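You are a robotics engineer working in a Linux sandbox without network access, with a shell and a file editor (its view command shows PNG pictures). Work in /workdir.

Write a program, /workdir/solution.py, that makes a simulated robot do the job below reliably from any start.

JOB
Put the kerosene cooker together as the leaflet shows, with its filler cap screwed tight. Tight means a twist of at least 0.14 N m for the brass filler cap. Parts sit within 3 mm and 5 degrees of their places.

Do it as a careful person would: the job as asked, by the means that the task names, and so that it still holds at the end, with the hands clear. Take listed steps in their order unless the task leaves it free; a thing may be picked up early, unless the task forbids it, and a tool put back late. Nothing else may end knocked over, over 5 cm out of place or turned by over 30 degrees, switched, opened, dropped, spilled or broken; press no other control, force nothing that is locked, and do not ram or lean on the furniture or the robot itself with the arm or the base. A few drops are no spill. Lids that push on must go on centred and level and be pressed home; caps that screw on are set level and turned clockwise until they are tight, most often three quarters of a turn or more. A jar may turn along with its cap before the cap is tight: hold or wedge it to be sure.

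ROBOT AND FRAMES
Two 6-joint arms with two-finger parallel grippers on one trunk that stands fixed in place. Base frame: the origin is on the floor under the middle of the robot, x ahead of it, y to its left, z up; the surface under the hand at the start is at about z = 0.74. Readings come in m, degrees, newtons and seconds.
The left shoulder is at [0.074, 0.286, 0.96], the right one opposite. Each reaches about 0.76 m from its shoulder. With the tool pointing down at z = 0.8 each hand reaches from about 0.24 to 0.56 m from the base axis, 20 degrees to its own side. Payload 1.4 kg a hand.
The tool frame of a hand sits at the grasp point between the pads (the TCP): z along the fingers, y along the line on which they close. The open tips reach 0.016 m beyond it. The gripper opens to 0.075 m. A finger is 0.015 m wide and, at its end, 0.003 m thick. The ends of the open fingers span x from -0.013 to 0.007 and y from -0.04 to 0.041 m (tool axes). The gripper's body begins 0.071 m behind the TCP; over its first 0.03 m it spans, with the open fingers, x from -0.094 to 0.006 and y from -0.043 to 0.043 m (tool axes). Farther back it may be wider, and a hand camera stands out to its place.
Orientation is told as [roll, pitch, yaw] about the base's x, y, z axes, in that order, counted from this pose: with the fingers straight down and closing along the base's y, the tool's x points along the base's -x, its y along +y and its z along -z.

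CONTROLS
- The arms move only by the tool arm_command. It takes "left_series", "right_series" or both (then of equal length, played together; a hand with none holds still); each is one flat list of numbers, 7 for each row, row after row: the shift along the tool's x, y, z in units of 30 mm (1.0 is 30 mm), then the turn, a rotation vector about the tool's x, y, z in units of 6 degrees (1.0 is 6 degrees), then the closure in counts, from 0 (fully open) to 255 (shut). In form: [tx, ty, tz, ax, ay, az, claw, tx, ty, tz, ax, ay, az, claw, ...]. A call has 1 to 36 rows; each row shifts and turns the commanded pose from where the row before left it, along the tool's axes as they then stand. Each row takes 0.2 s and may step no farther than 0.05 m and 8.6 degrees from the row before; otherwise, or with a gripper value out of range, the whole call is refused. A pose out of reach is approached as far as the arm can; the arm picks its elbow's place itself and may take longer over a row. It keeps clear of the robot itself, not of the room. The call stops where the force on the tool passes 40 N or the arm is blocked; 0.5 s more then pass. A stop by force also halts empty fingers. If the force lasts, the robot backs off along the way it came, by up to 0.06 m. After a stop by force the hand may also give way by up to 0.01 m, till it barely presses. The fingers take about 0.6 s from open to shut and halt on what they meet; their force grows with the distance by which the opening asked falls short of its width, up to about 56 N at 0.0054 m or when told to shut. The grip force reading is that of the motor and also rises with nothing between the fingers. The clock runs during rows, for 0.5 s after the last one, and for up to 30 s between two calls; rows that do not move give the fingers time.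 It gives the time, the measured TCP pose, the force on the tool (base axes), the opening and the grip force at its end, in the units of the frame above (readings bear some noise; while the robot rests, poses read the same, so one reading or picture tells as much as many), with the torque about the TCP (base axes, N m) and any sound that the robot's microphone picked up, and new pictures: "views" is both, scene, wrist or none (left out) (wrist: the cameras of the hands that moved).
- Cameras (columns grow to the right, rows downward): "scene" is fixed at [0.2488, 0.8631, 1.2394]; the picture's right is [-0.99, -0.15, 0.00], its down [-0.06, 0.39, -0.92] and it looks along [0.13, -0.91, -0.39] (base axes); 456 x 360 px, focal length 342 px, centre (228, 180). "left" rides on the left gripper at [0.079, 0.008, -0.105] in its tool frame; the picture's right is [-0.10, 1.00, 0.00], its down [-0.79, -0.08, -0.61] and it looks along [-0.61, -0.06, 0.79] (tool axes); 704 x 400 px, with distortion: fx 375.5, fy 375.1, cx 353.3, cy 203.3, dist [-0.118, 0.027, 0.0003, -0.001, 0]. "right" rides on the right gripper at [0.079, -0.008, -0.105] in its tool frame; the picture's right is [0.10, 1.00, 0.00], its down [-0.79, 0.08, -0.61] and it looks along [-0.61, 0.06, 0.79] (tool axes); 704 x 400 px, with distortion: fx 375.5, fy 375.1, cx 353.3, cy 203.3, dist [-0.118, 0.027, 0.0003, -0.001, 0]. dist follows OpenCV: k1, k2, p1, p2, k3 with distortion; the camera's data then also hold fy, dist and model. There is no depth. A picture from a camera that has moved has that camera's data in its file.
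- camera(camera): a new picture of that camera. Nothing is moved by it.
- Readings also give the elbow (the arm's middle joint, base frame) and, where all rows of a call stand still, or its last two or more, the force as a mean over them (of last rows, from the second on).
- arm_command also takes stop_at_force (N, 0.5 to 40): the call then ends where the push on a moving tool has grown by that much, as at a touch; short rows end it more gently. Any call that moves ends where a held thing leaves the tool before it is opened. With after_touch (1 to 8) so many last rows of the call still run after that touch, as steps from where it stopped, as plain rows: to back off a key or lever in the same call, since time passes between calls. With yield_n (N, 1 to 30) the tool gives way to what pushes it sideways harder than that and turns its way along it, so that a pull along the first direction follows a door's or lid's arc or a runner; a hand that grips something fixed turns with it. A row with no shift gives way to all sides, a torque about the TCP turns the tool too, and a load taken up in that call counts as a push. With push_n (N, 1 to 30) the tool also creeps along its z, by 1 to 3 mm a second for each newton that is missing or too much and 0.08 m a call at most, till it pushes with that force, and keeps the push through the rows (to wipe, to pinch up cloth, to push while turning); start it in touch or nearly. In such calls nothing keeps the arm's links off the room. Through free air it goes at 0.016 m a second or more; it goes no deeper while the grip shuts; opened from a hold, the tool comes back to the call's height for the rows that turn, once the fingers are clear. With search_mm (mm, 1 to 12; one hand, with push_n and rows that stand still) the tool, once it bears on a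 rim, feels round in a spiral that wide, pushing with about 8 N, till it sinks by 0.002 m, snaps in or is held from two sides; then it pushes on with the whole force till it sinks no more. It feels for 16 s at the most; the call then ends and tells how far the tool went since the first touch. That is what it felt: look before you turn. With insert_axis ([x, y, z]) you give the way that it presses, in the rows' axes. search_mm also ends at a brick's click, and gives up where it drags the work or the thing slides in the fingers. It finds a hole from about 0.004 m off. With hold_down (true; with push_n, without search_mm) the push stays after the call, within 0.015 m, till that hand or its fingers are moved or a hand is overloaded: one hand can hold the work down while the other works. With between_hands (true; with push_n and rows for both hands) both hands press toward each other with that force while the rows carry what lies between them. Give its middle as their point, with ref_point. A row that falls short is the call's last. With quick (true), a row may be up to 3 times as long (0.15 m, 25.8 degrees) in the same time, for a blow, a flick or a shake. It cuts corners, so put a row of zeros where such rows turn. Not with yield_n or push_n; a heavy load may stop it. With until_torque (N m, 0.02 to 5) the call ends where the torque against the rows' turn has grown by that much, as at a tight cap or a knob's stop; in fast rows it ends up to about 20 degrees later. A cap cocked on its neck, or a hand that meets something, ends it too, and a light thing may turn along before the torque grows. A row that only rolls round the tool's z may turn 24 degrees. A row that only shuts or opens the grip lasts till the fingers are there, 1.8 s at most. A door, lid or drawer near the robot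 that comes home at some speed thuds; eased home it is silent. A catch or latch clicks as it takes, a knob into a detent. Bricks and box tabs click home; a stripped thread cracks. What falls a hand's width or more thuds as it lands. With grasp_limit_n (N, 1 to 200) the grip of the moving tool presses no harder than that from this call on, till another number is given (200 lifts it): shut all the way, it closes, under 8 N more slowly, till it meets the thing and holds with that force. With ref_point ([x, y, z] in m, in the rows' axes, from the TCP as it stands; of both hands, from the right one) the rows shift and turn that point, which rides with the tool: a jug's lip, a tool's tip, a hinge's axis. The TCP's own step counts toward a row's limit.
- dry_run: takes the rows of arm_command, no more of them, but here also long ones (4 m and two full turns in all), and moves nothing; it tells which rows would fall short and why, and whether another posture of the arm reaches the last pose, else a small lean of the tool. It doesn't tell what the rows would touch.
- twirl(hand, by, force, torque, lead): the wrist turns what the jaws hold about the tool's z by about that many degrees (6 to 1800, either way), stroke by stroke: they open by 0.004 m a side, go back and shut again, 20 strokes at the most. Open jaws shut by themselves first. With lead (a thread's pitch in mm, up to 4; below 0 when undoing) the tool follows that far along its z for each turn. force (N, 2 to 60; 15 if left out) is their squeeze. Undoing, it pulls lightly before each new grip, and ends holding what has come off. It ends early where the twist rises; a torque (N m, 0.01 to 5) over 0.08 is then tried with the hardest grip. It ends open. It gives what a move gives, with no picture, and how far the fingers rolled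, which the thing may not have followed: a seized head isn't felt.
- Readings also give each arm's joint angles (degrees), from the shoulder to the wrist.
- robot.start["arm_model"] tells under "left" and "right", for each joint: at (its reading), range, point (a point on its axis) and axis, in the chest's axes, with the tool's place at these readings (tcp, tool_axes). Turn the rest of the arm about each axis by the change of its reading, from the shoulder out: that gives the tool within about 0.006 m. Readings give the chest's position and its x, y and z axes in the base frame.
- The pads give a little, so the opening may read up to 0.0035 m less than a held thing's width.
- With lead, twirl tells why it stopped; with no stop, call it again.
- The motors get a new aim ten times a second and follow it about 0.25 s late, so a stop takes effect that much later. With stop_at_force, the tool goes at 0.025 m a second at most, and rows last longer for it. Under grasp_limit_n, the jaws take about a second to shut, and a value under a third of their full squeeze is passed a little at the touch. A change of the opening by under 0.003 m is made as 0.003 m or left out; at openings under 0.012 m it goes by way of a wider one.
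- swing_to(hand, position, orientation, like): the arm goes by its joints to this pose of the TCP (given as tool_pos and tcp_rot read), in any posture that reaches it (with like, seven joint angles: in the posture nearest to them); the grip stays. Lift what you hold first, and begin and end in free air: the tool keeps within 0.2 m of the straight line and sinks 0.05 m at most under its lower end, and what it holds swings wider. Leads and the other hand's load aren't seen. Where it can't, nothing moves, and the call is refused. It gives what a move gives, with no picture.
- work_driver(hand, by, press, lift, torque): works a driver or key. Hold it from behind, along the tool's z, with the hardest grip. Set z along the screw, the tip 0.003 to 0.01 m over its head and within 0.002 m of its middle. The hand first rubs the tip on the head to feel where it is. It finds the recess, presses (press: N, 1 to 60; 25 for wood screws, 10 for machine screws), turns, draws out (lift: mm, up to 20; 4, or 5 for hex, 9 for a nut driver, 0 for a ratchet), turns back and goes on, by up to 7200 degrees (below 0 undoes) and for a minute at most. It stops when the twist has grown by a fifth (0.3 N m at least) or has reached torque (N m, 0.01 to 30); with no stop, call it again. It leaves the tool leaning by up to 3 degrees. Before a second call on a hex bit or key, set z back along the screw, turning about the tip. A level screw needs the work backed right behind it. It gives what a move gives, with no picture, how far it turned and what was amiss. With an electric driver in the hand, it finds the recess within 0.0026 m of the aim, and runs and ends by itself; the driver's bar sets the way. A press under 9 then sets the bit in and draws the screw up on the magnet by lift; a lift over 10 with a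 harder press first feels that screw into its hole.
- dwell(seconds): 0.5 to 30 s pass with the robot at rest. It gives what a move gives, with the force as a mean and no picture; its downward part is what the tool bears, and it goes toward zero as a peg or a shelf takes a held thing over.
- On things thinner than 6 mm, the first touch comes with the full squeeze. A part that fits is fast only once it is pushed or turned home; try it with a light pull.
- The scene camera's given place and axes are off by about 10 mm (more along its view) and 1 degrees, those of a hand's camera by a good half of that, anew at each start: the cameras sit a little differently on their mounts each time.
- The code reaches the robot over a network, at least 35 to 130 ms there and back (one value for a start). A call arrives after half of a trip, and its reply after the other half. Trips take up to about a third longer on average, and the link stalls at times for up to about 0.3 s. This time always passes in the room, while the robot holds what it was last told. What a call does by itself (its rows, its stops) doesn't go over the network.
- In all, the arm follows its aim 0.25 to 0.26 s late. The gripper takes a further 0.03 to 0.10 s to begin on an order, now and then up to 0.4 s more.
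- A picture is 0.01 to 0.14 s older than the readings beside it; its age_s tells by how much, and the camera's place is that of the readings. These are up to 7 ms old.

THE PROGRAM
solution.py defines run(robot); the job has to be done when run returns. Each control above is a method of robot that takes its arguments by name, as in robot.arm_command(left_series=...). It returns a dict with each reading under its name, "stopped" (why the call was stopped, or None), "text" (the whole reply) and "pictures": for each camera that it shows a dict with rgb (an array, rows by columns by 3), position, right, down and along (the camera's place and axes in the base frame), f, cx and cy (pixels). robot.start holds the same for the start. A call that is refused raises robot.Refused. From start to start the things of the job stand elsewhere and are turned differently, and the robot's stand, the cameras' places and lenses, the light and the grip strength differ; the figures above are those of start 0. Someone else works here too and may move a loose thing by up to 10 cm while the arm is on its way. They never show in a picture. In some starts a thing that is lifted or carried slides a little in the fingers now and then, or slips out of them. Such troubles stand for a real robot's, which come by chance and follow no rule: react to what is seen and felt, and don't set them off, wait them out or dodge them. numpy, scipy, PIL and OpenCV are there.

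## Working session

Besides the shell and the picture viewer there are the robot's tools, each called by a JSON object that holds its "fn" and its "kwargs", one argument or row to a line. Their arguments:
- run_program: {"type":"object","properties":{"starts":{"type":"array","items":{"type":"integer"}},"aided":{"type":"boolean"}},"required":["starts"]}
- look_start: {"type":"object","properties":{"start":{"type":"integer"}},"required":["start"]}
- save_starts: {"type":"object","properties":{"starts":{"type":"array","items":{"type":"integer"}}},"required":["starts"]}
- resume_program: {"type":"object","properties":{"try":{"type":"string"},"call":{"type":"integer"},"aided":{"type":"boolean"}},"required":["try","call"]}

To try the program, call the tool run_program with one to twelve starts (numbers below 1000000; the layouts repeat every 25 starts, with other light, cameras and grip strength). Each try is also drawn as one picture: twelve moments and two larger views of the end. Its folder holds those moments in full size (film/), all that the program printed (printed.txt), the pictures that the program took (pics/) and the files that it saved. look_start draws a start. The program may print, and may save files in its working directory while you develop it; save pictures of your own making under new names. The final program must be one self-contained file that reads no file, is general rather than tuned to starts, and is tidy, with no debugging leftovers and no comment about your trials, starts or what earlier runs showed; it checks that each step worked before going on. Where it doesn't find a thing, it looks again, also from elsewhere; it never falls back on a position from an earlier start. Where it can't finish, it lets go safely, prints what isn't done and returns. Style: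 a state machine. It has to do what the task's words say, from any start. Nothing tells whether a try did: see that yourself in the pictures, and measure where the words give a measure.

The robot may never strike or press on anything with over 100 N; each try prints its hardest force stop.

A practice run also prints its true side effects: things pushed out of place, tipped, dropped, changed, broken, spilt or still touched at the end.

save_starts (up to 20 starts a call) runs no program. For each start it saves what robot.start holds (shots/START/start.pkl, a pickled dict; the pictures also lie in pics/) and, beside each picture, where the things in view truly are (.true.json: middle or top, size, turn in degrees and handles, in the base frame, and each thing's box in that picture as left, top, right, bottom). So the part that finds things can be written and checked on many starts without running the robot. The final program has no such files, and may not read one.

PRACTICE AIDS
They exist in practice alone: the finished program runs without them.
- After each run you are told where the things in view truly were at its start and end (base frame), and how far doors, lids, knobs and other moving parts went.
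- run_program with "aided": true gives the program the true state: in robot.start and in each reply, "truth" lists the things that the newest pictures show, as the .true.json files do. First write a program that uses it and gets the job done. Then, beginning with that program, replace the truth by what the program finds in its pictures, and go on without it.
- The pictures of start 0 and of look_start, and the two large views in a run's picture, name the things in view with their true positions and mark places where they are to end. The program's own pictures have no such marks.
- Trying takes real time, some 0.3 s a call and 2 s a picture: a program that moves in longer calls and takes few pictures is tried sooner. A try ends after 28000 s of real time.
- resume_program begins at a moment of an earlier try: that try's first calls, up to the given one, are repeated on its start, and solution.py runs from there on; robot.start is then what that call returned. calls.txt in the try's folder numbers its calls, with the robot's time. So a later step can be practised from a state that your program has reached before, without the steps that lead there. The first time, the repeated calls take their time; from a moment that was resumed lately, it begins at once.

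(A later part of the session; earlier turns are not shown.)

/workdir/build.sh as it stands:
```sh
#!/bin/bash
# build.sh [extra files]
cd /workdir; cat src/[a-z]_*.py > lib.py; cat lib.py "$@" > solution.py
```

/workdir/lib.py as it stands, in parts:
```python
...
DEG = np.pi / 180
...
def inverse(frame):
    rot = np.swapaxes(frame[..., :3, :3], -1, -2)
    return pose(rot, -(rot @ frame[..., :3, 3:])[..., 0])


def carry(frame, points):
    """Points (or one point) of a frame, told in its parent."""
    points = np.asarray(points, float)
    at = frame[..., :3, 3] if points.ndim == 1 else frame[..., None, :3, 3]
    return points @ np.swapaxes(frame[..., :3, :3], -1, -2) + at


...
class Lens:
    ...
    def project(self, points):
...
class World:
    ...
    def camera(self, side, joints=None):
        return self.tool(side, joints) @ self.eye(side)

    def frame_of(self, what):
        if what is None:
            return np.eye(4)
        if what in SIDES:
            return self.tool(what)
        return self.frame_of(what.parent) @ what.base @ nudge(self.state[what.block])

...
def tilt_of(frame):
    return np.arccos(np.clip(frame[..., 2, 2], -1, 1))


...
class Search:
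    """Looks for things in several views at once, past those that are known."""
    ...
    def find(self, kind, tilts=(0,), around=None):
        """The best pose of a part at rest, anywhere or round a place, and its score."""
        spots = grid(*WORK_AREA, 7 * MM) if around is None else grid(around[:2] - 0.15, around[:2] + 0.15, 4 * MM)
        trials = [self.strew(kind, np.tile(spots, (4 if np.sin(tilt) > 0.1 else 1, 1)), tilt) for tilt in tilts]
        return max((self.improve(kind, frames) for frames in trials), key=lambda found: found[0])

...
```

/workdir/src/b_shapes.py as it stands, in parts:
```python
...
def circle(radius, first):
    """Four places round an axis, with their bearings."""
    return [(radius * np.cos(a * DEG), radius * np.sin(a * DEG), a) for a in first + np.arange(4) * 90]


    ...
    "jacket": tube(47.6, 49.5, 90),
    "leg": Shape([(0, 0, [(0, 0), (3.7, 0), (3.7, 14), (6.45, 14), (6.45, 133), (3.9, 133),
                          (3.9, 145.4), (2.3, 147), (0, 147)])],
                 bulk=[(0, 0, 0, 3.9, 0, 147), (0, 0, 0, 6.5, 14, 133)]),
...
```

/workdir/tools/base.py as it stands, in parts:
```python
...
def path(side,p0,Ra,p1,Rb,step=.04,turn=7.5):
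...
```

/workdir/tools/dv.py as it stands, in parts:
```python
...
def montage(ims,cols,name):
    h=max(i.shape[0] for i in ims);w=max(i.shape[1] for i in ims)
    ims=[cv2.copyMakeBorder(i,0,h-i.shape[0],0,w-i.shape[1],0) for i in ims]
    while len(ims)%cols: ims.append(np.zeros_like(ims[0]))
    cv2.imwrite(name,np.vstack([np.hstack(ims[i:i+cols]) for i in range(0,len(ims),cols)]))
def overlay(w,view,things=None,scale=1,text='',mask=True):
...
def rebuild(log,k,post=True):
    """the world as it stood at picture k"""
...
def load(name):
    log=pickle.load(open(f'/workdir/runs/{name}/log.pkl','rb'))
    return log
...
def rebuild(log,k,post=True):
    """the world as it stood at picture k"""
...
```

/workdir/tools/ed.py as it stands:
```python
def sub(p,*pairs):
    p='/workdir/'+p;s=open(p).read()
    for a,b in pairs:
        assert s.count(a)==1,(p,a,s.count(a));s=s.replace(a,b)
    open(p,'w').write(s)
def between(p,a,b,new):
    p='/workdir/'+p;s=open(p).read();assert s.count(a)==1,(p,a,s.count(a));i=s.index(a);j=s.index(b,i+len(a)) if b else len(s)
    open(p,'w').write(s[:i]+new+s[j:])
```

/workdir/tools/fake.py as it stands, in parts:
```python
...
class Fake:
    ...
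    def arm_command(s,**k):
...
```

View /workdir/v/a.png

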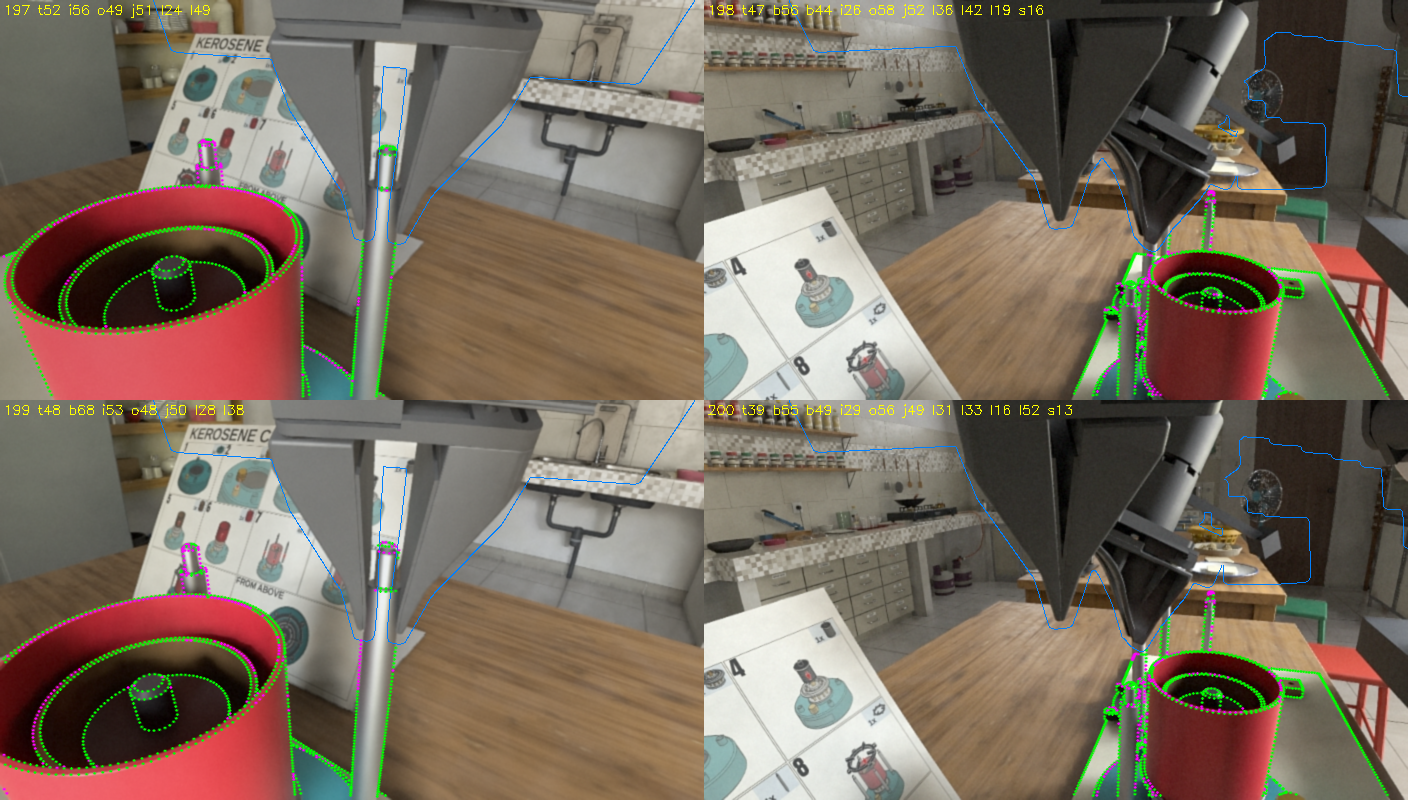

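```bash
cd /workdir && awk '/c936 /{f=1} f' runs/016_start5/dev.txt | grep -v "leg lost" | cut -c1-175 | grep -A3 -B7 "TROUBLE\|SOUND\|STOP" | head -70; tail -32 runs/016_start5/dev.txt | cut -c1-175
```

```text
  p287 c936 r w28.0 t51 b65 s36 LEG30  | true [345.  62.  75.] tilt 0 yaw -90.0 err [ 0.3  2.9 14.1] est tilt 0.1
  p288 c938 r w28.0 t62 b64 LEG32 s36  | true [345.  62.  75.] tilt 0 yaw -90.0 err [ 0.3  2.6 14.1] est tilt 0.0
pick [leg] c942 t2581 cpu525 right q[-3.5 39.9 68.5 61.9 89.4 -0.9]
  p289 c943 r w28.0 b63 LEG33 s37  | true [345.  62.  75.] tilt 0 yaw -90.0 err [ 0.4  2.5 14. ] est tilt 0.1
  STOP 946 stopped in row 13 (right hand): the held thing left the tool; the commanded pose is now the measured one
  TROUBLE the leg slipped out of the fingers
recover [leg] c946 t2588 cpu526 right q[-3.4 39.8 61.6 69.1 89.5 -1.1]
seek [leg] c946 t2588 cpu526 right q[-3.4 39.8 61.6 69.1 89.5 -1.1] leg
approach [leg] c955 t2606 cpu534 right q[ 5.6 15.7 94.1 53.6 97.4 26. ]
--
approach [support] c1010 t2746 cpu553 right q[38.4 34.  53.8 83.5 87.8 -3.6]
  p313 c1015 r w42.4 t42 b69 b39 j48 l35 l45 SUP38  | true [231.  54.  13.] tilt 0 yaw 72.0 err [ 0.9  2.4 -0.7] est tilt 0.1
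  p314 c1017 r w42.4 t46 b70 b36 l29 SUP41  | true [231.  54.  13.] tilt 0 yaw 72.0 err [ 0.7  2.4 -0.8] est tilt 0.1
pick [support] c1021 t2781 cpu555 right q[ 19.8  34.1 113.    5.6  86.1  -4.3]
  p315 c1022 r w42.4 t49 b78 b23 l20 SUP41  | true [231.  54.  13.] tilt 0 yaw 72.0 err [ 0.5  2.5 -0.8] est tilt 0.1
  p316 c1026 r w28.5 t43 b72 b37 l34 SUP43  | true [229.  55.  44.] tilt 0 yaw 72.0 err [ 1.1  2.3 -0.7] est tilt 0.4
carry_over [support] c1026 t2789 cpu556 right q[ 19.8  29.6 111.4  11.2  86.1  -4.1]
  STOP 1027 stopped in row 6 (right hand): the held thing left the tool; the commanded pose is now the measured one
  TROUBLE the support slipped out of the fingers
recover [support] c1027 t2792 cpu556 right q[20.3 23.6 95.5 14.3 87.8 -9.4]
seek [support] c1027 t2792 cpu556 right q[20.3 23.6 95.5 14.3 87.8 -9.4] support
  p317 c1030 r w0.0 t52 b60 l50  support lost: [([0.532, -0.18, 0.765], 0)]
  STOP 1027 stopped in row 6 (right hand): the held thing left the tool; the commanded pose is now the measured one
  TROUBLE the support slipped out of the fingers
recover [support] c1027 t2792 cpu556 right q[20.3 23.6 95.5 14.3 87.8 -9.4]
seek [support] c1027 t2792 cpu556 right q[20.3 23.6 95.5 14.3 87.8 -9.4] support
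  p317 c1030 r w0.0 t52 b60 l50  support lost: [([0.532, -0.18, 0.765], 0)]
  p318 c1033 r w0.0 t50 b40 l40  support lost: [([0.532, -0.18, 0.765], 0)]
approach [support] c1033 t2804 cpu562 right q[ 14.4  44.2  61.5  51.1  83.8 -93.1]
  p319 c1036 r w42.2 t50 b74 SUP41  | true [198.  94.  13.] tilt 0 yaw 71.0 err [ 0.6  1.8 -1. ] est tilt 0.1
  p320 c1038 r w42.2 t43 b69 SUP36  | true [198.  94.  13.] tilt 0 yaw 71.0 err [ 0.3  1.8 -1. ] est tilt 0.1
pick [support] c1042 t2833 cpu563 right q[  4.   48.5  85.9  19.9  79.5 -17.4]
  p321 c1043 r w42.2 t40 b53 SUP41  | true [198.  94.  13.] tilt 0 yaw 71.0 err [ 0.3  1.8 -0.9] est tilt 0.1
  p322 c1047 r w28.5 t44 b64 SUP38  | true [197.  90.  38.] tilt 1 yaw 71.0 err [-0.2  2.3 -0.3] est tilt 0.6
carry_over [support] c1047 t2841 cpu564 right q[  4.1  45.6  84.6  24.7  79.4 -17.3]
  p323 c1051 r w28.5 t57 b77 i46 o46 j52 l22 SUP38 off 8.8 55.3 2.1 | true [  8.   4. 259.] tilt 2 yaw 89.0 err [-0.3  0.1 -0.7] est tilt 2.1
  p324 c1057 l w0.0 b62 i36 o50 j53 l27 l14 l38 l46 SUP35 off 0.3 26.3 0.3 | true [ -1.   2. 230.] tilt 0 yaw 89.0 err [ 0.6 -0.2 -0.7] est tilt 0.3
  p325 c1060 l w0.0 t43 b62 i28 o45 j51 l29 l8 l41 l39 SUP35 off 0.5 26.4 0.3 | true [ -1.   2. 230.] tilt 0 yaw 89.0 err [ 0.5 -0.  -0.6] est tilt 0.3
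align [support] c1060 t2870 cpu567 right q[ 30.2  38.2  52.8  61.9  82.7 -10.3]
  p326 c1063 r w28.5 t42 b64 o51 j51 l22 l46 l23 SUP41 off 0.6 17.8 0.4 | true [ -1.   2. 221.] tilt 0 yaw 89.0 err [ 0.7  0.1 -0.2] est tilt 0.4
  p327 c1064 l w0.0 t61 b62 j52 l36 l12 l48 l41 SUP37 off 0.6 17.6 0.4 | true [ -1.   2. 221.] tilt 0 yaw 89.0 err [ 0.6  0.1 -0.4] est tilt 0.4
lower [support] c1064 t2878 cpu569 right q[ 30.3  38.3  54.5  60.5  83.  -10. ]
  p328 c1068 r w28.5 t47 b67 b72 i53 o52 j43 l10 l28 l-2 l29 SUP38 off 1.8 -0.8 0.5 | true [ -3.   1. 202.] tilt 0 yaw 90.0 err [ 0.8 -0.1  0.2] est tilt 0.4
  p329 c1069 l w0.0 t66 b61 i33 o57 j60 l12 l14 l43 SUP38 off 1.9 -0.9 0.5 | true [ -3.   1. 202.] tilt 0 yaw 90.0 err [ 0.6 -0.1  0.1] est tilt 0.4
  p330 c1072 r w28.6 t45 b71 b63 i49 o49 j40 l3 l37 l1 l34 SUP37 off 1.1 -0.8 0.6 | true [ -3.   2. 202.] tilt 0 yaw 90.0 err [ 1.4 -0.5  0.2] est tilt 0.3
  p331 c1073 l w0.0 t66 b62 i42 o57 j57 l13 l22 l42 SUP40 off 1.3 -1.0 0.6 | true [ -3.   2. 202.] tilt 0 yaw 90.0 err [ 1.1 -0.5  0. ] est tilt 0.3
release [support] c1073 t2898 cpu573 right q[ 30.4  37.1  61.   54.5  82.8 -10.4]
check [support] c1076 t2907 cpu573 right q[ 30.5  38.6  49.7  64.2  82.9 -10.4]
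  p332 c1077 r w41.6 b75 i49 o50 j44 l12 l29 l7 SUP40 off 1.1 -1.4 0.7 | true [ -2.   2. 202.] tilt 0 yaw 90.0 err [ 0.3 -0.4 -0.4] est tilt 0.3
  p333 c1078 l w0.0 t65 b63 i33 o58 j51 l9 l-5 l20 l42 SUP39 off 1.0 -1.4 0.7 | true [ -2.   2. 202.] tilt 0 yaw 90.0 err [ 0.3 -0.4 -0.4] est tilt 0.3
inspect [support] c1078 t2907 cpu575 right q[ 30.5  38.9  49.2  64.4  82.9 -10.4]
  p334 c1082 l w0.0 t46 b60 c53 b54 i45 o59 j49 SUP43 l21 l12 l45 l56 off 0.8 -1.4 0.6 | true [ -2.   2. 202.] tilt 0 yaw 90.0 err [ 0.4 -0.3 -0.4] est tilt 0.3
  p335 c1086 r w0.0 t46 b69 c49 b42 i26 o61 j36 l25 l3 l44 SUP31 l44 off 0.2 -1.3 0.3 | true [ -2.   2. 202.] tilt 0 yaw 90.0 err [ 0.2 -0.3 -0.3] est tilt 0.3
finish [support] c1086 t2930 cpu577 right q[ 22.5   1.5  99.5  32.5  70.7 -76.4]
```

```bash
cd /workdir/tools; cat dv.py; cat > /tmp/x.py <<'E'
import sys;sys.path.insert(0,'/workdir/tools')
from dv import *
log=load('016_start5');ims=[]
for k in (261,263,265,267):
    w,v,sc=rebuild(log,k)
    t=w.things[log['pics'][k]['focus']] if log['pics'][k]['focus'] is not None else None
    rgb=cv2.imdecode(log['pics'][k]['pic']['rgb'],1)
    for z in (0.007,0.14):
        p=v.lens.project(carry(inverse(v.camera)@w.frame_of(t),np.array([0,0,z]))).astype(int)
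        c=cv2.getRectSubPix(rgb,(70,70),tuple(map(float,p)));ims.append(cv2.resize(c,None,fx=4,fy=4,interpolation=cv2.INTER_CUBIC))
cv2.imwrite('/workdir/v/a.png',np.vstack([np.hstack(ims[0::2]),np.hstack(ims[1::2])])[...,::-1])
E
OMP_NUM_THREADS=1 python3 /tmp/x.py
```

```text
import sys,pickle,json,time;sys.path.insert(0,'/workdir')
from lib import *
np.set_printoptions(precision=2,suppress=True,linewidth=200)
def montage(ims,cols,name):
    h=max(i.shape[0] for i in ims);w=max(i.shape[1] for i in ims)
    ims=[cv2.copyMakeBorder(i,0,h-i.shape[0],0,w-i.shape[1],0) for i in ims]
    while len(ims)%cols: ims.append(np.zeros_like(ims[0]))
    cv2.imwrite(name,np.vstack([np.hstack(ims[i:i+cols]) for i in range(0,len(ims),cols)]))
def overlay(w,view,things=None,scale=1,text='',mask=True):
    im=(255*(view.colour[...,::-1].clip(0,255)/255.)**.8).astype(np.uint8)
    if mask:
        e=cv2.Canny((view.depth<5).astype(np.uint8)*255,50,100)>0;im[e]=(255,128,0)
    im=cv2.resize(im,None,fx=scale,fy=scale,interpolation=cv2.INTER_CUBIC)
    for t in things or w.known():
        e=w.outline(view,t)
        if not len(e): continue
        F=inverse(w.camera(view.side,view.joints))@w.frame_of(t);uv,_=e.drawn(view.lens,F);_,off,ww=view.match(e,F,3)
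        for u,o,k in zip(uv,off,ww): cv2.circle(im,(int(((u[0]+.5)*scale-.5)*8),int(((u[1]+.5)*scale-.5)*8)),6,(0,255,0) if k>0 and abs(o)<1 else (255,0,255),-1,cv2.LINE_AA,3)
    im=im[::-1,::-1].copy();cv2.putText(im,text,(3,14),0,.45,(0,255,255),1);return im
def kind_of(name):
    for k in('inner sleeve','outer sleeve','tank','burner','jacket','leg','support','cap','board'):
        if k in name: return k
def true_scene(start):
    out={}
    for c in['scene','left','right']:
        for t in json.load(open(f'/workdir/shots/{start}/pics/000_{c}.true.json'))['things']:
            k=kind_of(t['name'])
            if k: out[k,tuple(t['centre'])]=(k,pose(turn(UP,t['yaw']*DEG),[*t['centre'][:2],.752 if k=='board' else t['foot_top_z'][0]]))
    return list(out.values())

def rebuild(log,k,post=True):
    """the world as it stood at picture k"""
    p=log['pics'][k];w=World(log['start']);state,cover,things=p['pre']
    for kind,base,parent in things: w.add(kind)
    for t,(kind,base,parent) in zip(w.things,things): t.base=base;t.parent=w.things[parent] if isinstance(parent,int) else parent
    w.state=state.copy();w.cover=cover.astype(float);w.cover=(w.cover+w.cover.T)/2+1e-11*np.eye(len(state));w.joints=dict(p['joints']);w.width=dict(p['width']);w.floor=TABLE_TOP
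    v=View(p['pic'],p['side'],w.joints[p['side']].copy());w.cover_robot(v)
    sc=w.observe(v) if post else None
    return w,v,sc

def load(name):
    log=pickle.load(open(f'/workdir/runs/{name}/log.pkl','rb'))
    return log
def pic(p):
    q=dict(p['pic'])
    if q['rgb'].ndim<3 or q['rgb'].shape[0]>1000: q['rgb']=cv2.imdecode(q['rgb'],1)
    return q
def rebuild(log,k,post=True):
    """the world as it stood at picture k"""
    p=log['pics'][k];w=World(log['start']);state,cover,things=p['pre']
    for kind,base,parent in things: w.add(kind)
    for t,(kind,base,parent) in zip(w.things,things): t.base=base;t.parent=w.things[parent] if isinstance(parent,int) else parent
    w.state=state.copy();w.cover=cover.astype(float);w.cover=(w.cover+w.cover.T)/2+1e-11*np.eye(len(state));w.joints=dict(p['joints']);w.width=dict(p['width'])
    v=View(pic(p),p['side'],w.joints[p['side']].copy());w.cover_robot(v);v.camera=w.camera(v.side)
    if post:
        w.observe(v)
        if p.get('focus') is not None: w.follow(v,w.things[p['focus']])
    return w,v,v.scores
```

View /workdir/v/a.png

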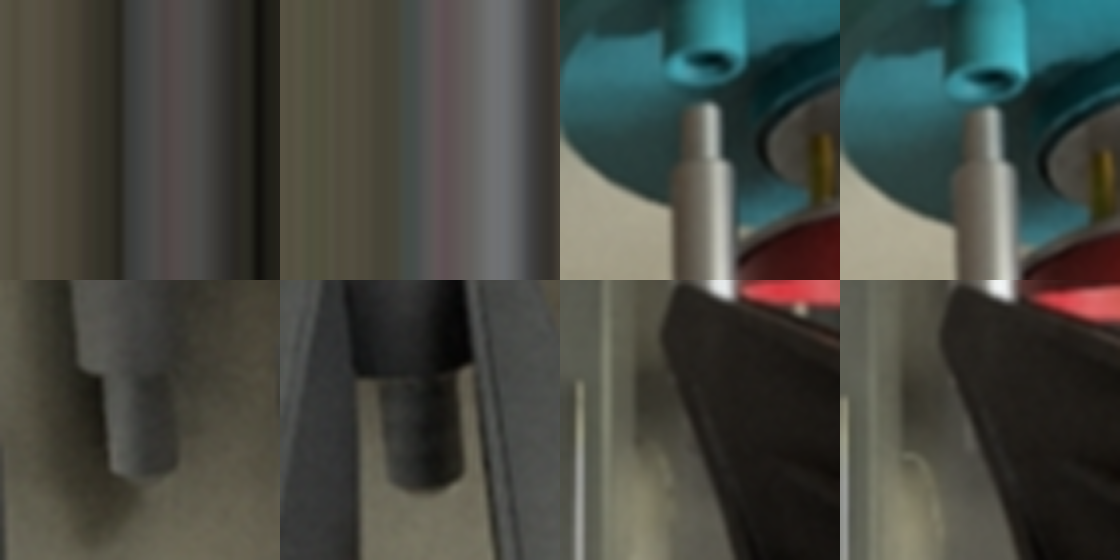

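```bash
cd /workdir/tools; cat > /tmp/e.py <<'E'
import sys;sys.path.insert(0,'/workdir/tools')
from ed import *
sub('src/b_shapes.py',('''[(0, 0), (3.7, 0), (3.7, 14), (6.45, 14), (6.45, 133), (3.9, 133),
                          (3.9, 145.4), (2.3, 147), (0, 147)])],''','''[(0, 0), (2.4, 0), (3.8, 1.5), (3.8, 14), (6.45, 14), (6.45, 133),
                          (3.8, 133), (3.8, 145.5), (2.4, 147), (0, 147)])],'''))
E
python3 /tmp/e.py; cd ..; ./build.sh tools/hook.py; cd tools; cat > /tmp/x.py <<'E'
import sys;sys.path.insert(0,'/workdir/tools')
from dv import *
log=load('016_start5');ims=[];views=[]
for k in range(116,124):
    w,v,sc=rebuild(log,k);views.append(v)
    lost=[t for t in w.things if t.base is None][0]
    s=Search(w,views);t0=time.time()
    for around in (np.array([.33,.15,.76]),None):
        sco,F=s.find('leg',(np.pi/2,),around);print(k,round(sco,2),carry(F,lost.shape.middle)*1e3,tilt_of(F)/DEG,round(time.time()-t0,1))
    p=v.lens.project(carry(inverse(v.camera),np.array([.341,.151,.759])))
    im=overlay(w,v,text=str(k));cv2.circle(im,(int(703-p[0]),int(399-p[1])),25,(0,0,255),1);ims.append(cv2.resize(im,None,fx=.66,fy=.66,interpolation=cv2.INTER_AREA))
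montage(ims,3,'/workdir/v/a.png')
E
OMP_NUM_THREADS=1 python3 /tmp/x.py
```

```text
116 0.17 [334.96 154.25 758.54] 89.86848310748226 0.8
116 0.17 [334.06 162.12 763.37] 84.71988460684108 1.9
117 0.21 [451.15  91.55 947.18] 86.51440708839542 1.0
117 0.24 [480.08 -44.55 947.9 ] 89.8741634180187 2.2
118 0.17 [341.89 149.52 758.49] 90.00497697884909 0.9
118 0.17 [342.33 150.31 758.5 ] 89.91401056208784 2.4
119 0.2 [341.67 150.01 758.72] 89.75103330864097 1.1
119 0.19 [342.19 150.54 758.64] 90.15689004361013 3.0
120 0.2 [341.67 150.01 758.72] 89.75103330864097 1.2
120 0.19 [341.81 150.56 758.66] 89.73653838919853 3.4
121 0.2 [341.99 150.57 758.71] 90.23754915369776 1.3
121 0.19 [341.82 150.4  758.47] 90.07116240758633 4.1
122 0.19 [341.22 150.54 758.66] 89.72700910852627 1.7
122 0.19 [341.25 150.58 758.49] 90.0 4.9
123 0.2 [341.59 150.38 758.66] 90.1842014248988 1.9
123 0.2 [342.01 150.51 758.57] 90.08309436941502 5.5
```

View /workdir/v/a.png

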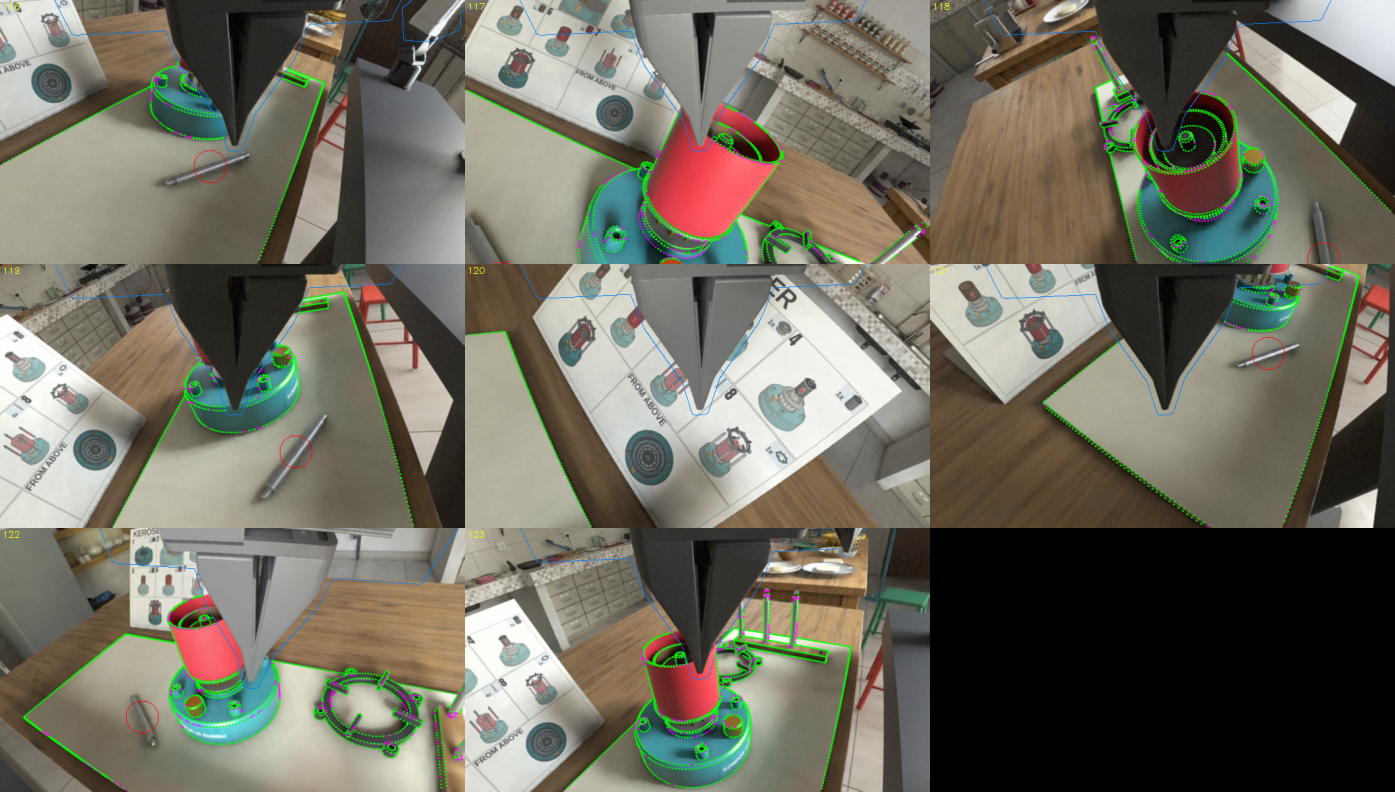

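```bash
cd /workdir; for s in 0 5 7; do echo start $s; grep "strokes\|sweep\|STOP\|TROUBLE" runs/016_start$s/dev.txt | awk '/strokes/{n++} n>=1' | head -62 | sed 's/ lag.*//; s/   sweep //; s/F\[.*\] w/w/' | awk '/strokes|STOP|TROUBLE/{print; next} {gsub(/M\[|\]/," "); printf "%s:%s/%s/%s  ", $1,$4,$5,$NF} END{print ""}' | cut -c1-1500; done
```

```text
start 0
  strokes right pitch 0 first -255 span 135
c112:4./w26.0/-21  c113:-1./w26.0/19  c114:1./w26.0/61  c119:1./w26.0/-21  c120:-3./w26.0/19  c121:0./w26.0/61  c127:-1./w26.0/-21  c128:3./w26.0/19  c129:0./w26.0/61  c134:2./w26.0/-21  c135:0./w26.0/19  c136:-2./w26.0/61  c142:3./w26.0/-21  c143:6./w26.0/19  c144:-1./w26.0/61  c149:4./w26.0/-21  c150:1./w26.0/19  c151:2./w26.0/61  c157:8./w25.8/-21  c158:1./w25.8/19  c159:-1./w25.8/61  c164:1./w26.2/-21  c165:0./w26.2/19  c166:11./w26.2/60  c172:30./w25.8/-23  c173:22./w26.0/18    TROUBLE the fingers did not close on the leg as they should
  TROUBLE the leg is not where it was
  TROUBLE no grasp takes the leg to its place
  TROUBLE no grasp takes the leg to its place
  TROUBLE no grasp takes the leg to its place
  TROUBLE no grasp takes the leg to its place

start 5
  strokes left pitch 0 first -330 span 150
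c126:-2./w25.8/-23  c127:-1./w25.8/23  c128:2./w25.8/69  c133:3./w25.9/-23  c134:1./w25.9/23  c135:7./w25.9/69  c141:6./w25.9/-23  c142:5./w25.9/22  c143:4./w25.9/69  c148:4./w25.9/-23  c149:1./w25.9/22  c150:3./w25.9/69  c156:3./w25.9/-23  c157:2./w25.9/22  c158:0./w25.9/69  c163:1./w25.9/-23  c164:0./w25.9/22  c165:0./w25.9/68  c171:4./w25.8/-24  c172:4./w25.8/21  c173:4./w25.8/60  c178:24./w25.9/-32  c179:13./w25.9/14  c180:21./w26.1/59  c186:25./w25.9/-33    TROUBLE the leg is not where it was
  TROUBLE the leg is not to be found
  TROUBLE the leg is not to be found
  TROUBLE the leg sits askew
  TROUBLE the leg does not go home
  STOP 946 stopped in row 13 (right hand): the held thing left the tool; the commanded pose is now the measured one
  TROUBLE the leg slipped out of the fingers
  STOP 1027 stopped in row 6 (right hand): the held thing left the tool; the commanded pose is now the measured one
  TROUBLE the support slipped out of the fingers

start 7
  strokes left pitch 0 first -315 span 135
c115:3./w25.9/-24  c116:-1./w25.9/17  c117:1./w25.9/58  c122:6./w25.9/-24  c123:1./w25.9/17  c124:5./w25.9/58  c130:3./w26.2/-24  c131:2./w26.2/17  c132:4./w26.2/58  c137:4./w25.9/-24  c138:0./w25.9/17  c139:-3./w25.9/59  c145:3./w26.2/-24  c146:-1./w26.2/17  c147:1./w26.2/59  c152:0./w25.9/-24  c153:3./w25.9/17  c154:-5./w25.9/59  c160:3./w26.2/-24  c161:4./w26.2/17  c162:2./w26.2/58  c167:4./w25.7/-24  c168:4./w25.7/17  c169:19./w25.7/57  c175:13./w25.9/-25  c176:22./w25.9/15  c177:14./w25.9/58  c183:24./w25.9/-25  c184:6./w24.6/17    STOP 185 stopped in row 6 (left hand): the held thing left the tool; the commanded pose is now the measured one
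  TROUBLE the left hand is held up
  strokes left pitch 0 first -315 span 135
c202:11./w25.9/-24    STOP 203 stopped in row 15 (left hand): the held thing left the tool; the commanded pose is now the measured one
  TROUBLE the left hand is held up
  strokes left pitch 0 first -315 span 135
c224:10./w25.9/-24  c225:22./w25.9/16  c226:10./w25.9/58  c231:16./w25.9/-24  c232:18./w25.9/16  c233:14./w25.9/58  c239:17./w25.9/-24  c240:30./w25.9/16  c241:13./w25.9/58  c247:23./w25.9/-24  c248:33./w25.9/16    TROUBLE the leg is not where it was
  TROUBLE the leg is not where it was
  TROUBLE the leg is not where it was
  TROUBLE the leg is not where it was
  TROUBLE the leg is not where it was
  TROUBLE the leg is not where it was
```

```bash
cd /workdir; for s in 0 5 7; do echo start $s; awk '/^screw/{f=1} /^approach/{f=0} f' runs/016_start$s/dev.txt | grep "^  p" | sed 's/.* c\([0-9]*\) [lr] w.*off \(.*\) | true \(.*\) tilt \(.*\) yaw \(.*\) err.*/c\1 off \2 true \3 yaw \5/' | tail -n +5| paste - - ; done; cat runs/016_start7/printed.txt | cut -c1-600; python3 - <<'E'
import pickle
l=pickle.load(open('/workdir/runs/016_start7/log.pkl','rb'))
for k in (30,):
    for t in l['pics'][k]['truth']:
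        if 'cap' in t['name'] or 'tank' in t['name']: print(t)
E
```

```text
start 0
c124 off 0.3 -0.8 0.3 true [ -0. -76.  74.] yaw 112.0	c139 off 0.3 -1.9 0.3 true [ -0. -76.  73.] yaw -156.0
c154 off 0.3 -3.0 0.3 true [ -0. -76.  72.] yaw -63.0	c169 off 0.3 -4.1 0.3 true [ -0. -76.  71.] yaw 30.0
c176 off 0.3 -4.2 0.3 true [ -0. -76.  70.] yaw 20.0	c178 off 0.3 -4.1 0.2 true [ -0. -76.  70.] yaw 20.0
c179 off 0.2 -4.3 0.2 true [ -0. -76.  70.] yaw 20.0	c184 off 0.2 -4.3 0.2 true [ -0. -76.  70.] yaw 20.0
c188 off 0.2 -4.3 0.2 true [ -0. -76.  70.] yaw 20.0	
start 5
c153 off 0.2 0.3 0.2 true [ -1. -76.  73.] yaw 136.0	c168 off 0.2 0.3 0.2 true [ -1. -76.  71.] yaw -163.0
c183 off 0.2 0.3 0.2 true [ -1. -76.  70.] yaw 12.0	c189 off 0.2 0.3 0.2 true [  0.3 -76.   70. ] yaw 12.0
c191 off 0.7 -3.0 0.0 true [  0.3 -76.   70. ] yaw 12.0	c192 off 0.0 -4.3 0.1 true [  0.3 -76.   70. ] yaw 12.0
start 7
c127 off 0.2 -0.9 0.1 true [  1. -76.  74.] yaw -109.0	c142 off 0.1 -1.9 0.2 true [  1. -76.  73.] yaw -17.0
c157 off 0.1 -3.2 0.2 true [  1. -76.  72.] yaw 76.0	c172 off 0.1 -4.3 0.2 true [  1. -76.  71.] yaw 169.0
c180 off 0.1 -4.4 0.3 true [  1. -76.  70.] yaw 160.0	c191 off 0.4 -4.4 0.2 true [ -0. -76.  70.] yaw 160.0
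c194 off 0.4 -4.5 0.3 true [ -0. -76.  70.] yaw 160.0	c200 off 0.3 -4.4 0.3 true [ -0. -76.  70.] yaw 160.0
c208 off 0.4 -4.4 0.2 true [ -0. -76.  70.] yaw 160.0	c212 off 0.4 -4.5 0.2 true [ -0. -76.  70.] yaw 160.0
c218 off 0.4 -4.5 0.2 true [ -0. -76.  70.] yaw 160.0	c222 off 0.4 -4.4 0.2 true [ -0. -76.  70.] yaw 160.0
c236 off 0.4 -4.4 0.2 true [ -0. -76.  70.] yaw 160.0	c244 off 0.4 -4.4 0.2 true [ -1. -76.  70.] yaw 160.0
c251 off 0.4 -4.4 0.2 true [  0.3 -76.   70. ] yaw 160.0	c253 off 0.3 -3.9 0.4 true [  0.3 -76.   70. ] yaw 160.0
c254 off 0.2 -4.1 0.3 true [  0.3 -76.   70. ] yaw 160.0	
Not done: leg, leg, leg, leg, support; the leg is not where it was.
c522 p133 t1397 cpu194 ['STOP185', 'c185:the left hand is held up', 'STOP203', 'c203:the left hand is held up', 'c456:the leg is not where it was', 'c465:the leg is not where it was', 'c474:the leg is not where it was', 'c492:the leg is not where it was', 'c501:the leg is not where it was', 'c521:the leg is not where it was']
{'name': 'teal kerosene tank', 'centre': [0.49, 0.117, 0.787], 'size': [0.19, 0.19, 0.071], 'yaw': -90.0, 'tilt': 0, 'foot_top_z': [0.752, 0.823]}
{'name': 'capped inner sleeve', 'centre': [0.286, 0.427, 0.791], 'size': [0.054, 0.054, 0.078], 'yaw': -16.0, 'tilt': 0, 'foot_top_z': [0.752, 0.83]}
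{'name': 'brass filler cap', 'centre': [0.414, 0.117, 0.827], 'size': [0.027, 0.027, 0.02], 'yaw': 161.0, 'tilt': 0, 'foot_top_z': [0.817, 0.837]}
```

```bash
cd /workdir; sed -n 166,178p runs/016_start7/calls.txt | cut -c1-150; cat > solution.py <<'E'
import numpy as np
def run(robot):
    def rows(rolls,claw,**k):
        s=[]
        for r in rolls: s+=[0,0,0,0,0,r/6,claw]
        return robot.arm_command(left_series=s,**k)
    def yaw():
        T=robot.camera(camera='right')['truth']
        return [(t['name'][:5],t['yaw'],t['centre']) for t in T if 'cap' in t['name'][-4:] or 'tank' in t['name']]
    fade=np.diff(np.r_[0,-1,-1,.8,.8,-.6,-.6,.35,.35,0])*.45
    print(yaw())
    for force in (28,45,200):
        r=rows([0]*5,255,grasp_limit_n=force)
        out=[f"F{force} g{r['left_grip_force']} m{r['left_moment'][2]} j{r['left_joint angles'][-1]}"]
        for k in range(8):
            r=rows([2,0],255);a=r['left_moment'][2]
            r=rows(fade,255)
            out.append(f"{a}/{r['left_moment'][2]}@{r['left_joint angles'][-1]}")
        print(*out,r['left_width'],yaw())
        rows([0],105);rows([-8,-8,0],105)
E
```

```text
166 464.7 s arm_command
167 468.7 s arm_command
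168 472.7 s arm_command
169 476.7 s arm_command
170 479.5 s arm_command
171 480.5 s arm_command
172 480.6 s camera
173 487.9 s arm_command
174 490.1 s arm_command
175 494.1 s arm_command
176 498.1 s arm_command
177 502.1 s arm_command
178 504.9 s arm_command
```

{"fn": "resume_program", "kwargs": {
  "try": "016_start7",
  "call": 173,
  "aided": true
}}

```text
start 7: the program ran to its end; ended at 582 s after 61 calls; force stops 0; side effects: none; picture: runs/017_start7/film.png
truly, at the start (base frame, m): teal kerosene tank middle [0.49, 0.117, 0.787], turned -90.0 degrees; wick burner middle [0.322, 0.318, 0.791], turned 82.0 degrees; capped inner sleeve middle [0.286, 0.427, 0.791], turned -16.0 degrees; pierced outer sleeve middle [0.571, 0.434, 0.789], turned -172.0 degrees; red heat jacket middle [0.568, 0.303, 0.797], turned 114.0 degrees; cooker leg middle [0.348, -0.229, 0.827], turned -90.0 degrees; cooker leg middle [0.418, -0.228, 0.827], turned -90.0 degrees; cooker leg middle [0.488, -0.228, 0.827], turned -90.0 degrees; cooker leg middle [0.558, -0.227, 0.827], turned -90.0 degrees; black pan support middle [0.625, -0.079, 0.765], turned 12.0 degrees; brass filler cap middle [0.401, -0.183, 0.762], turned 123.0 degrees; cream work board middle [0.45, 0.117, 0.754], turned -90.0 degrees
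truly, at the end (base frame, m): teal kerosene tank middle [0.49, 0.119, 0.787], turned -91.0 degrees; wick burner middle [0.322, 0.318, 0.791], turned 82.0 degrees; capped inner sleeve middle [0.286, 0.427, 0.791], turned -16.0 degrees; pierced outer sleeve middle [0.571, 0.434, 0.789], turned -172.0 degrees; red heat jacket middle [0.568, 0.303, 0.797], turned 114.0 degrees; cooker leg middle [0.348, -0.229, 0.827], turned -90.0 degrees; cooker leg middle [0.418, -0.228, 0.827], turned -90.0 degrees; cooker leg middle [0.488, -0.228, 0.827], turned -90.0 degrees; cooker leg middle [0.558, -0.227, 0.827], turned -90.0 degrees; black pan support middle [0.626, -0.079, 0.764], turned 12.0 degrees; brass filler cap middle [0.414, 0.12, 0.822], turned 159.0 degrees; cream work board middle [0.45, 0.117, 0.754], turned -90.0 degrees; kerosene cooker leaflet middle [0.781, 0.357, 0.873], turned -93.0 degrees
[('teal ', -90.0, [0.489, 0.118, 0.787]), ('brass', 169.0, [0.413, 0.117, 0.823])]
F28 g27.4 m-0.02 j65.4 0.13/0.13@64.6 0.22/0.16@63.1 0.17/0.22@61.3 0.27/0.15@59.1 0.24/0.16@57.3 0.22/0.19@55.7 0.3/0.22@53.9 0.25/0.22@51.8 0.0259 [('teal ', -90.0, [0.489, 0.118, 0.787]), ('brass', 160.0, [0.413, 0.118, 0.822])]
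F45 g40.6 m-0.02 j65.0 0.2/0.15@64.7 0.3/0.3@63.7 0.29/0.25@61.5 0.24/0.16@59.2 0.2/0.16@57.6 0.31/0.24@56.0 0.29/0.31@54.3 0.34/0.24@52.2 0.0259 [('teal ', -90.0, [0.489, 0.118, 0.787]), ('brass', 160.0, [0.413, 0.118, 0.822])]
F200 g57.8 m-0.05 j65.0 0.09/0.19@64.7 0.45/0.47@64.3 0.48/0.38@62.4 0.39/0.41@60.2 0.37/0.27@58.1 0.44/0.38@56.2 0.37/0.36@54.4 0.41/0.29@52.6 0.0259 [('teal ', -91.0, [0.49, 0.119, 0.787]), ('brass', 159.0, [0.414, 0.12, 0.822])]
```

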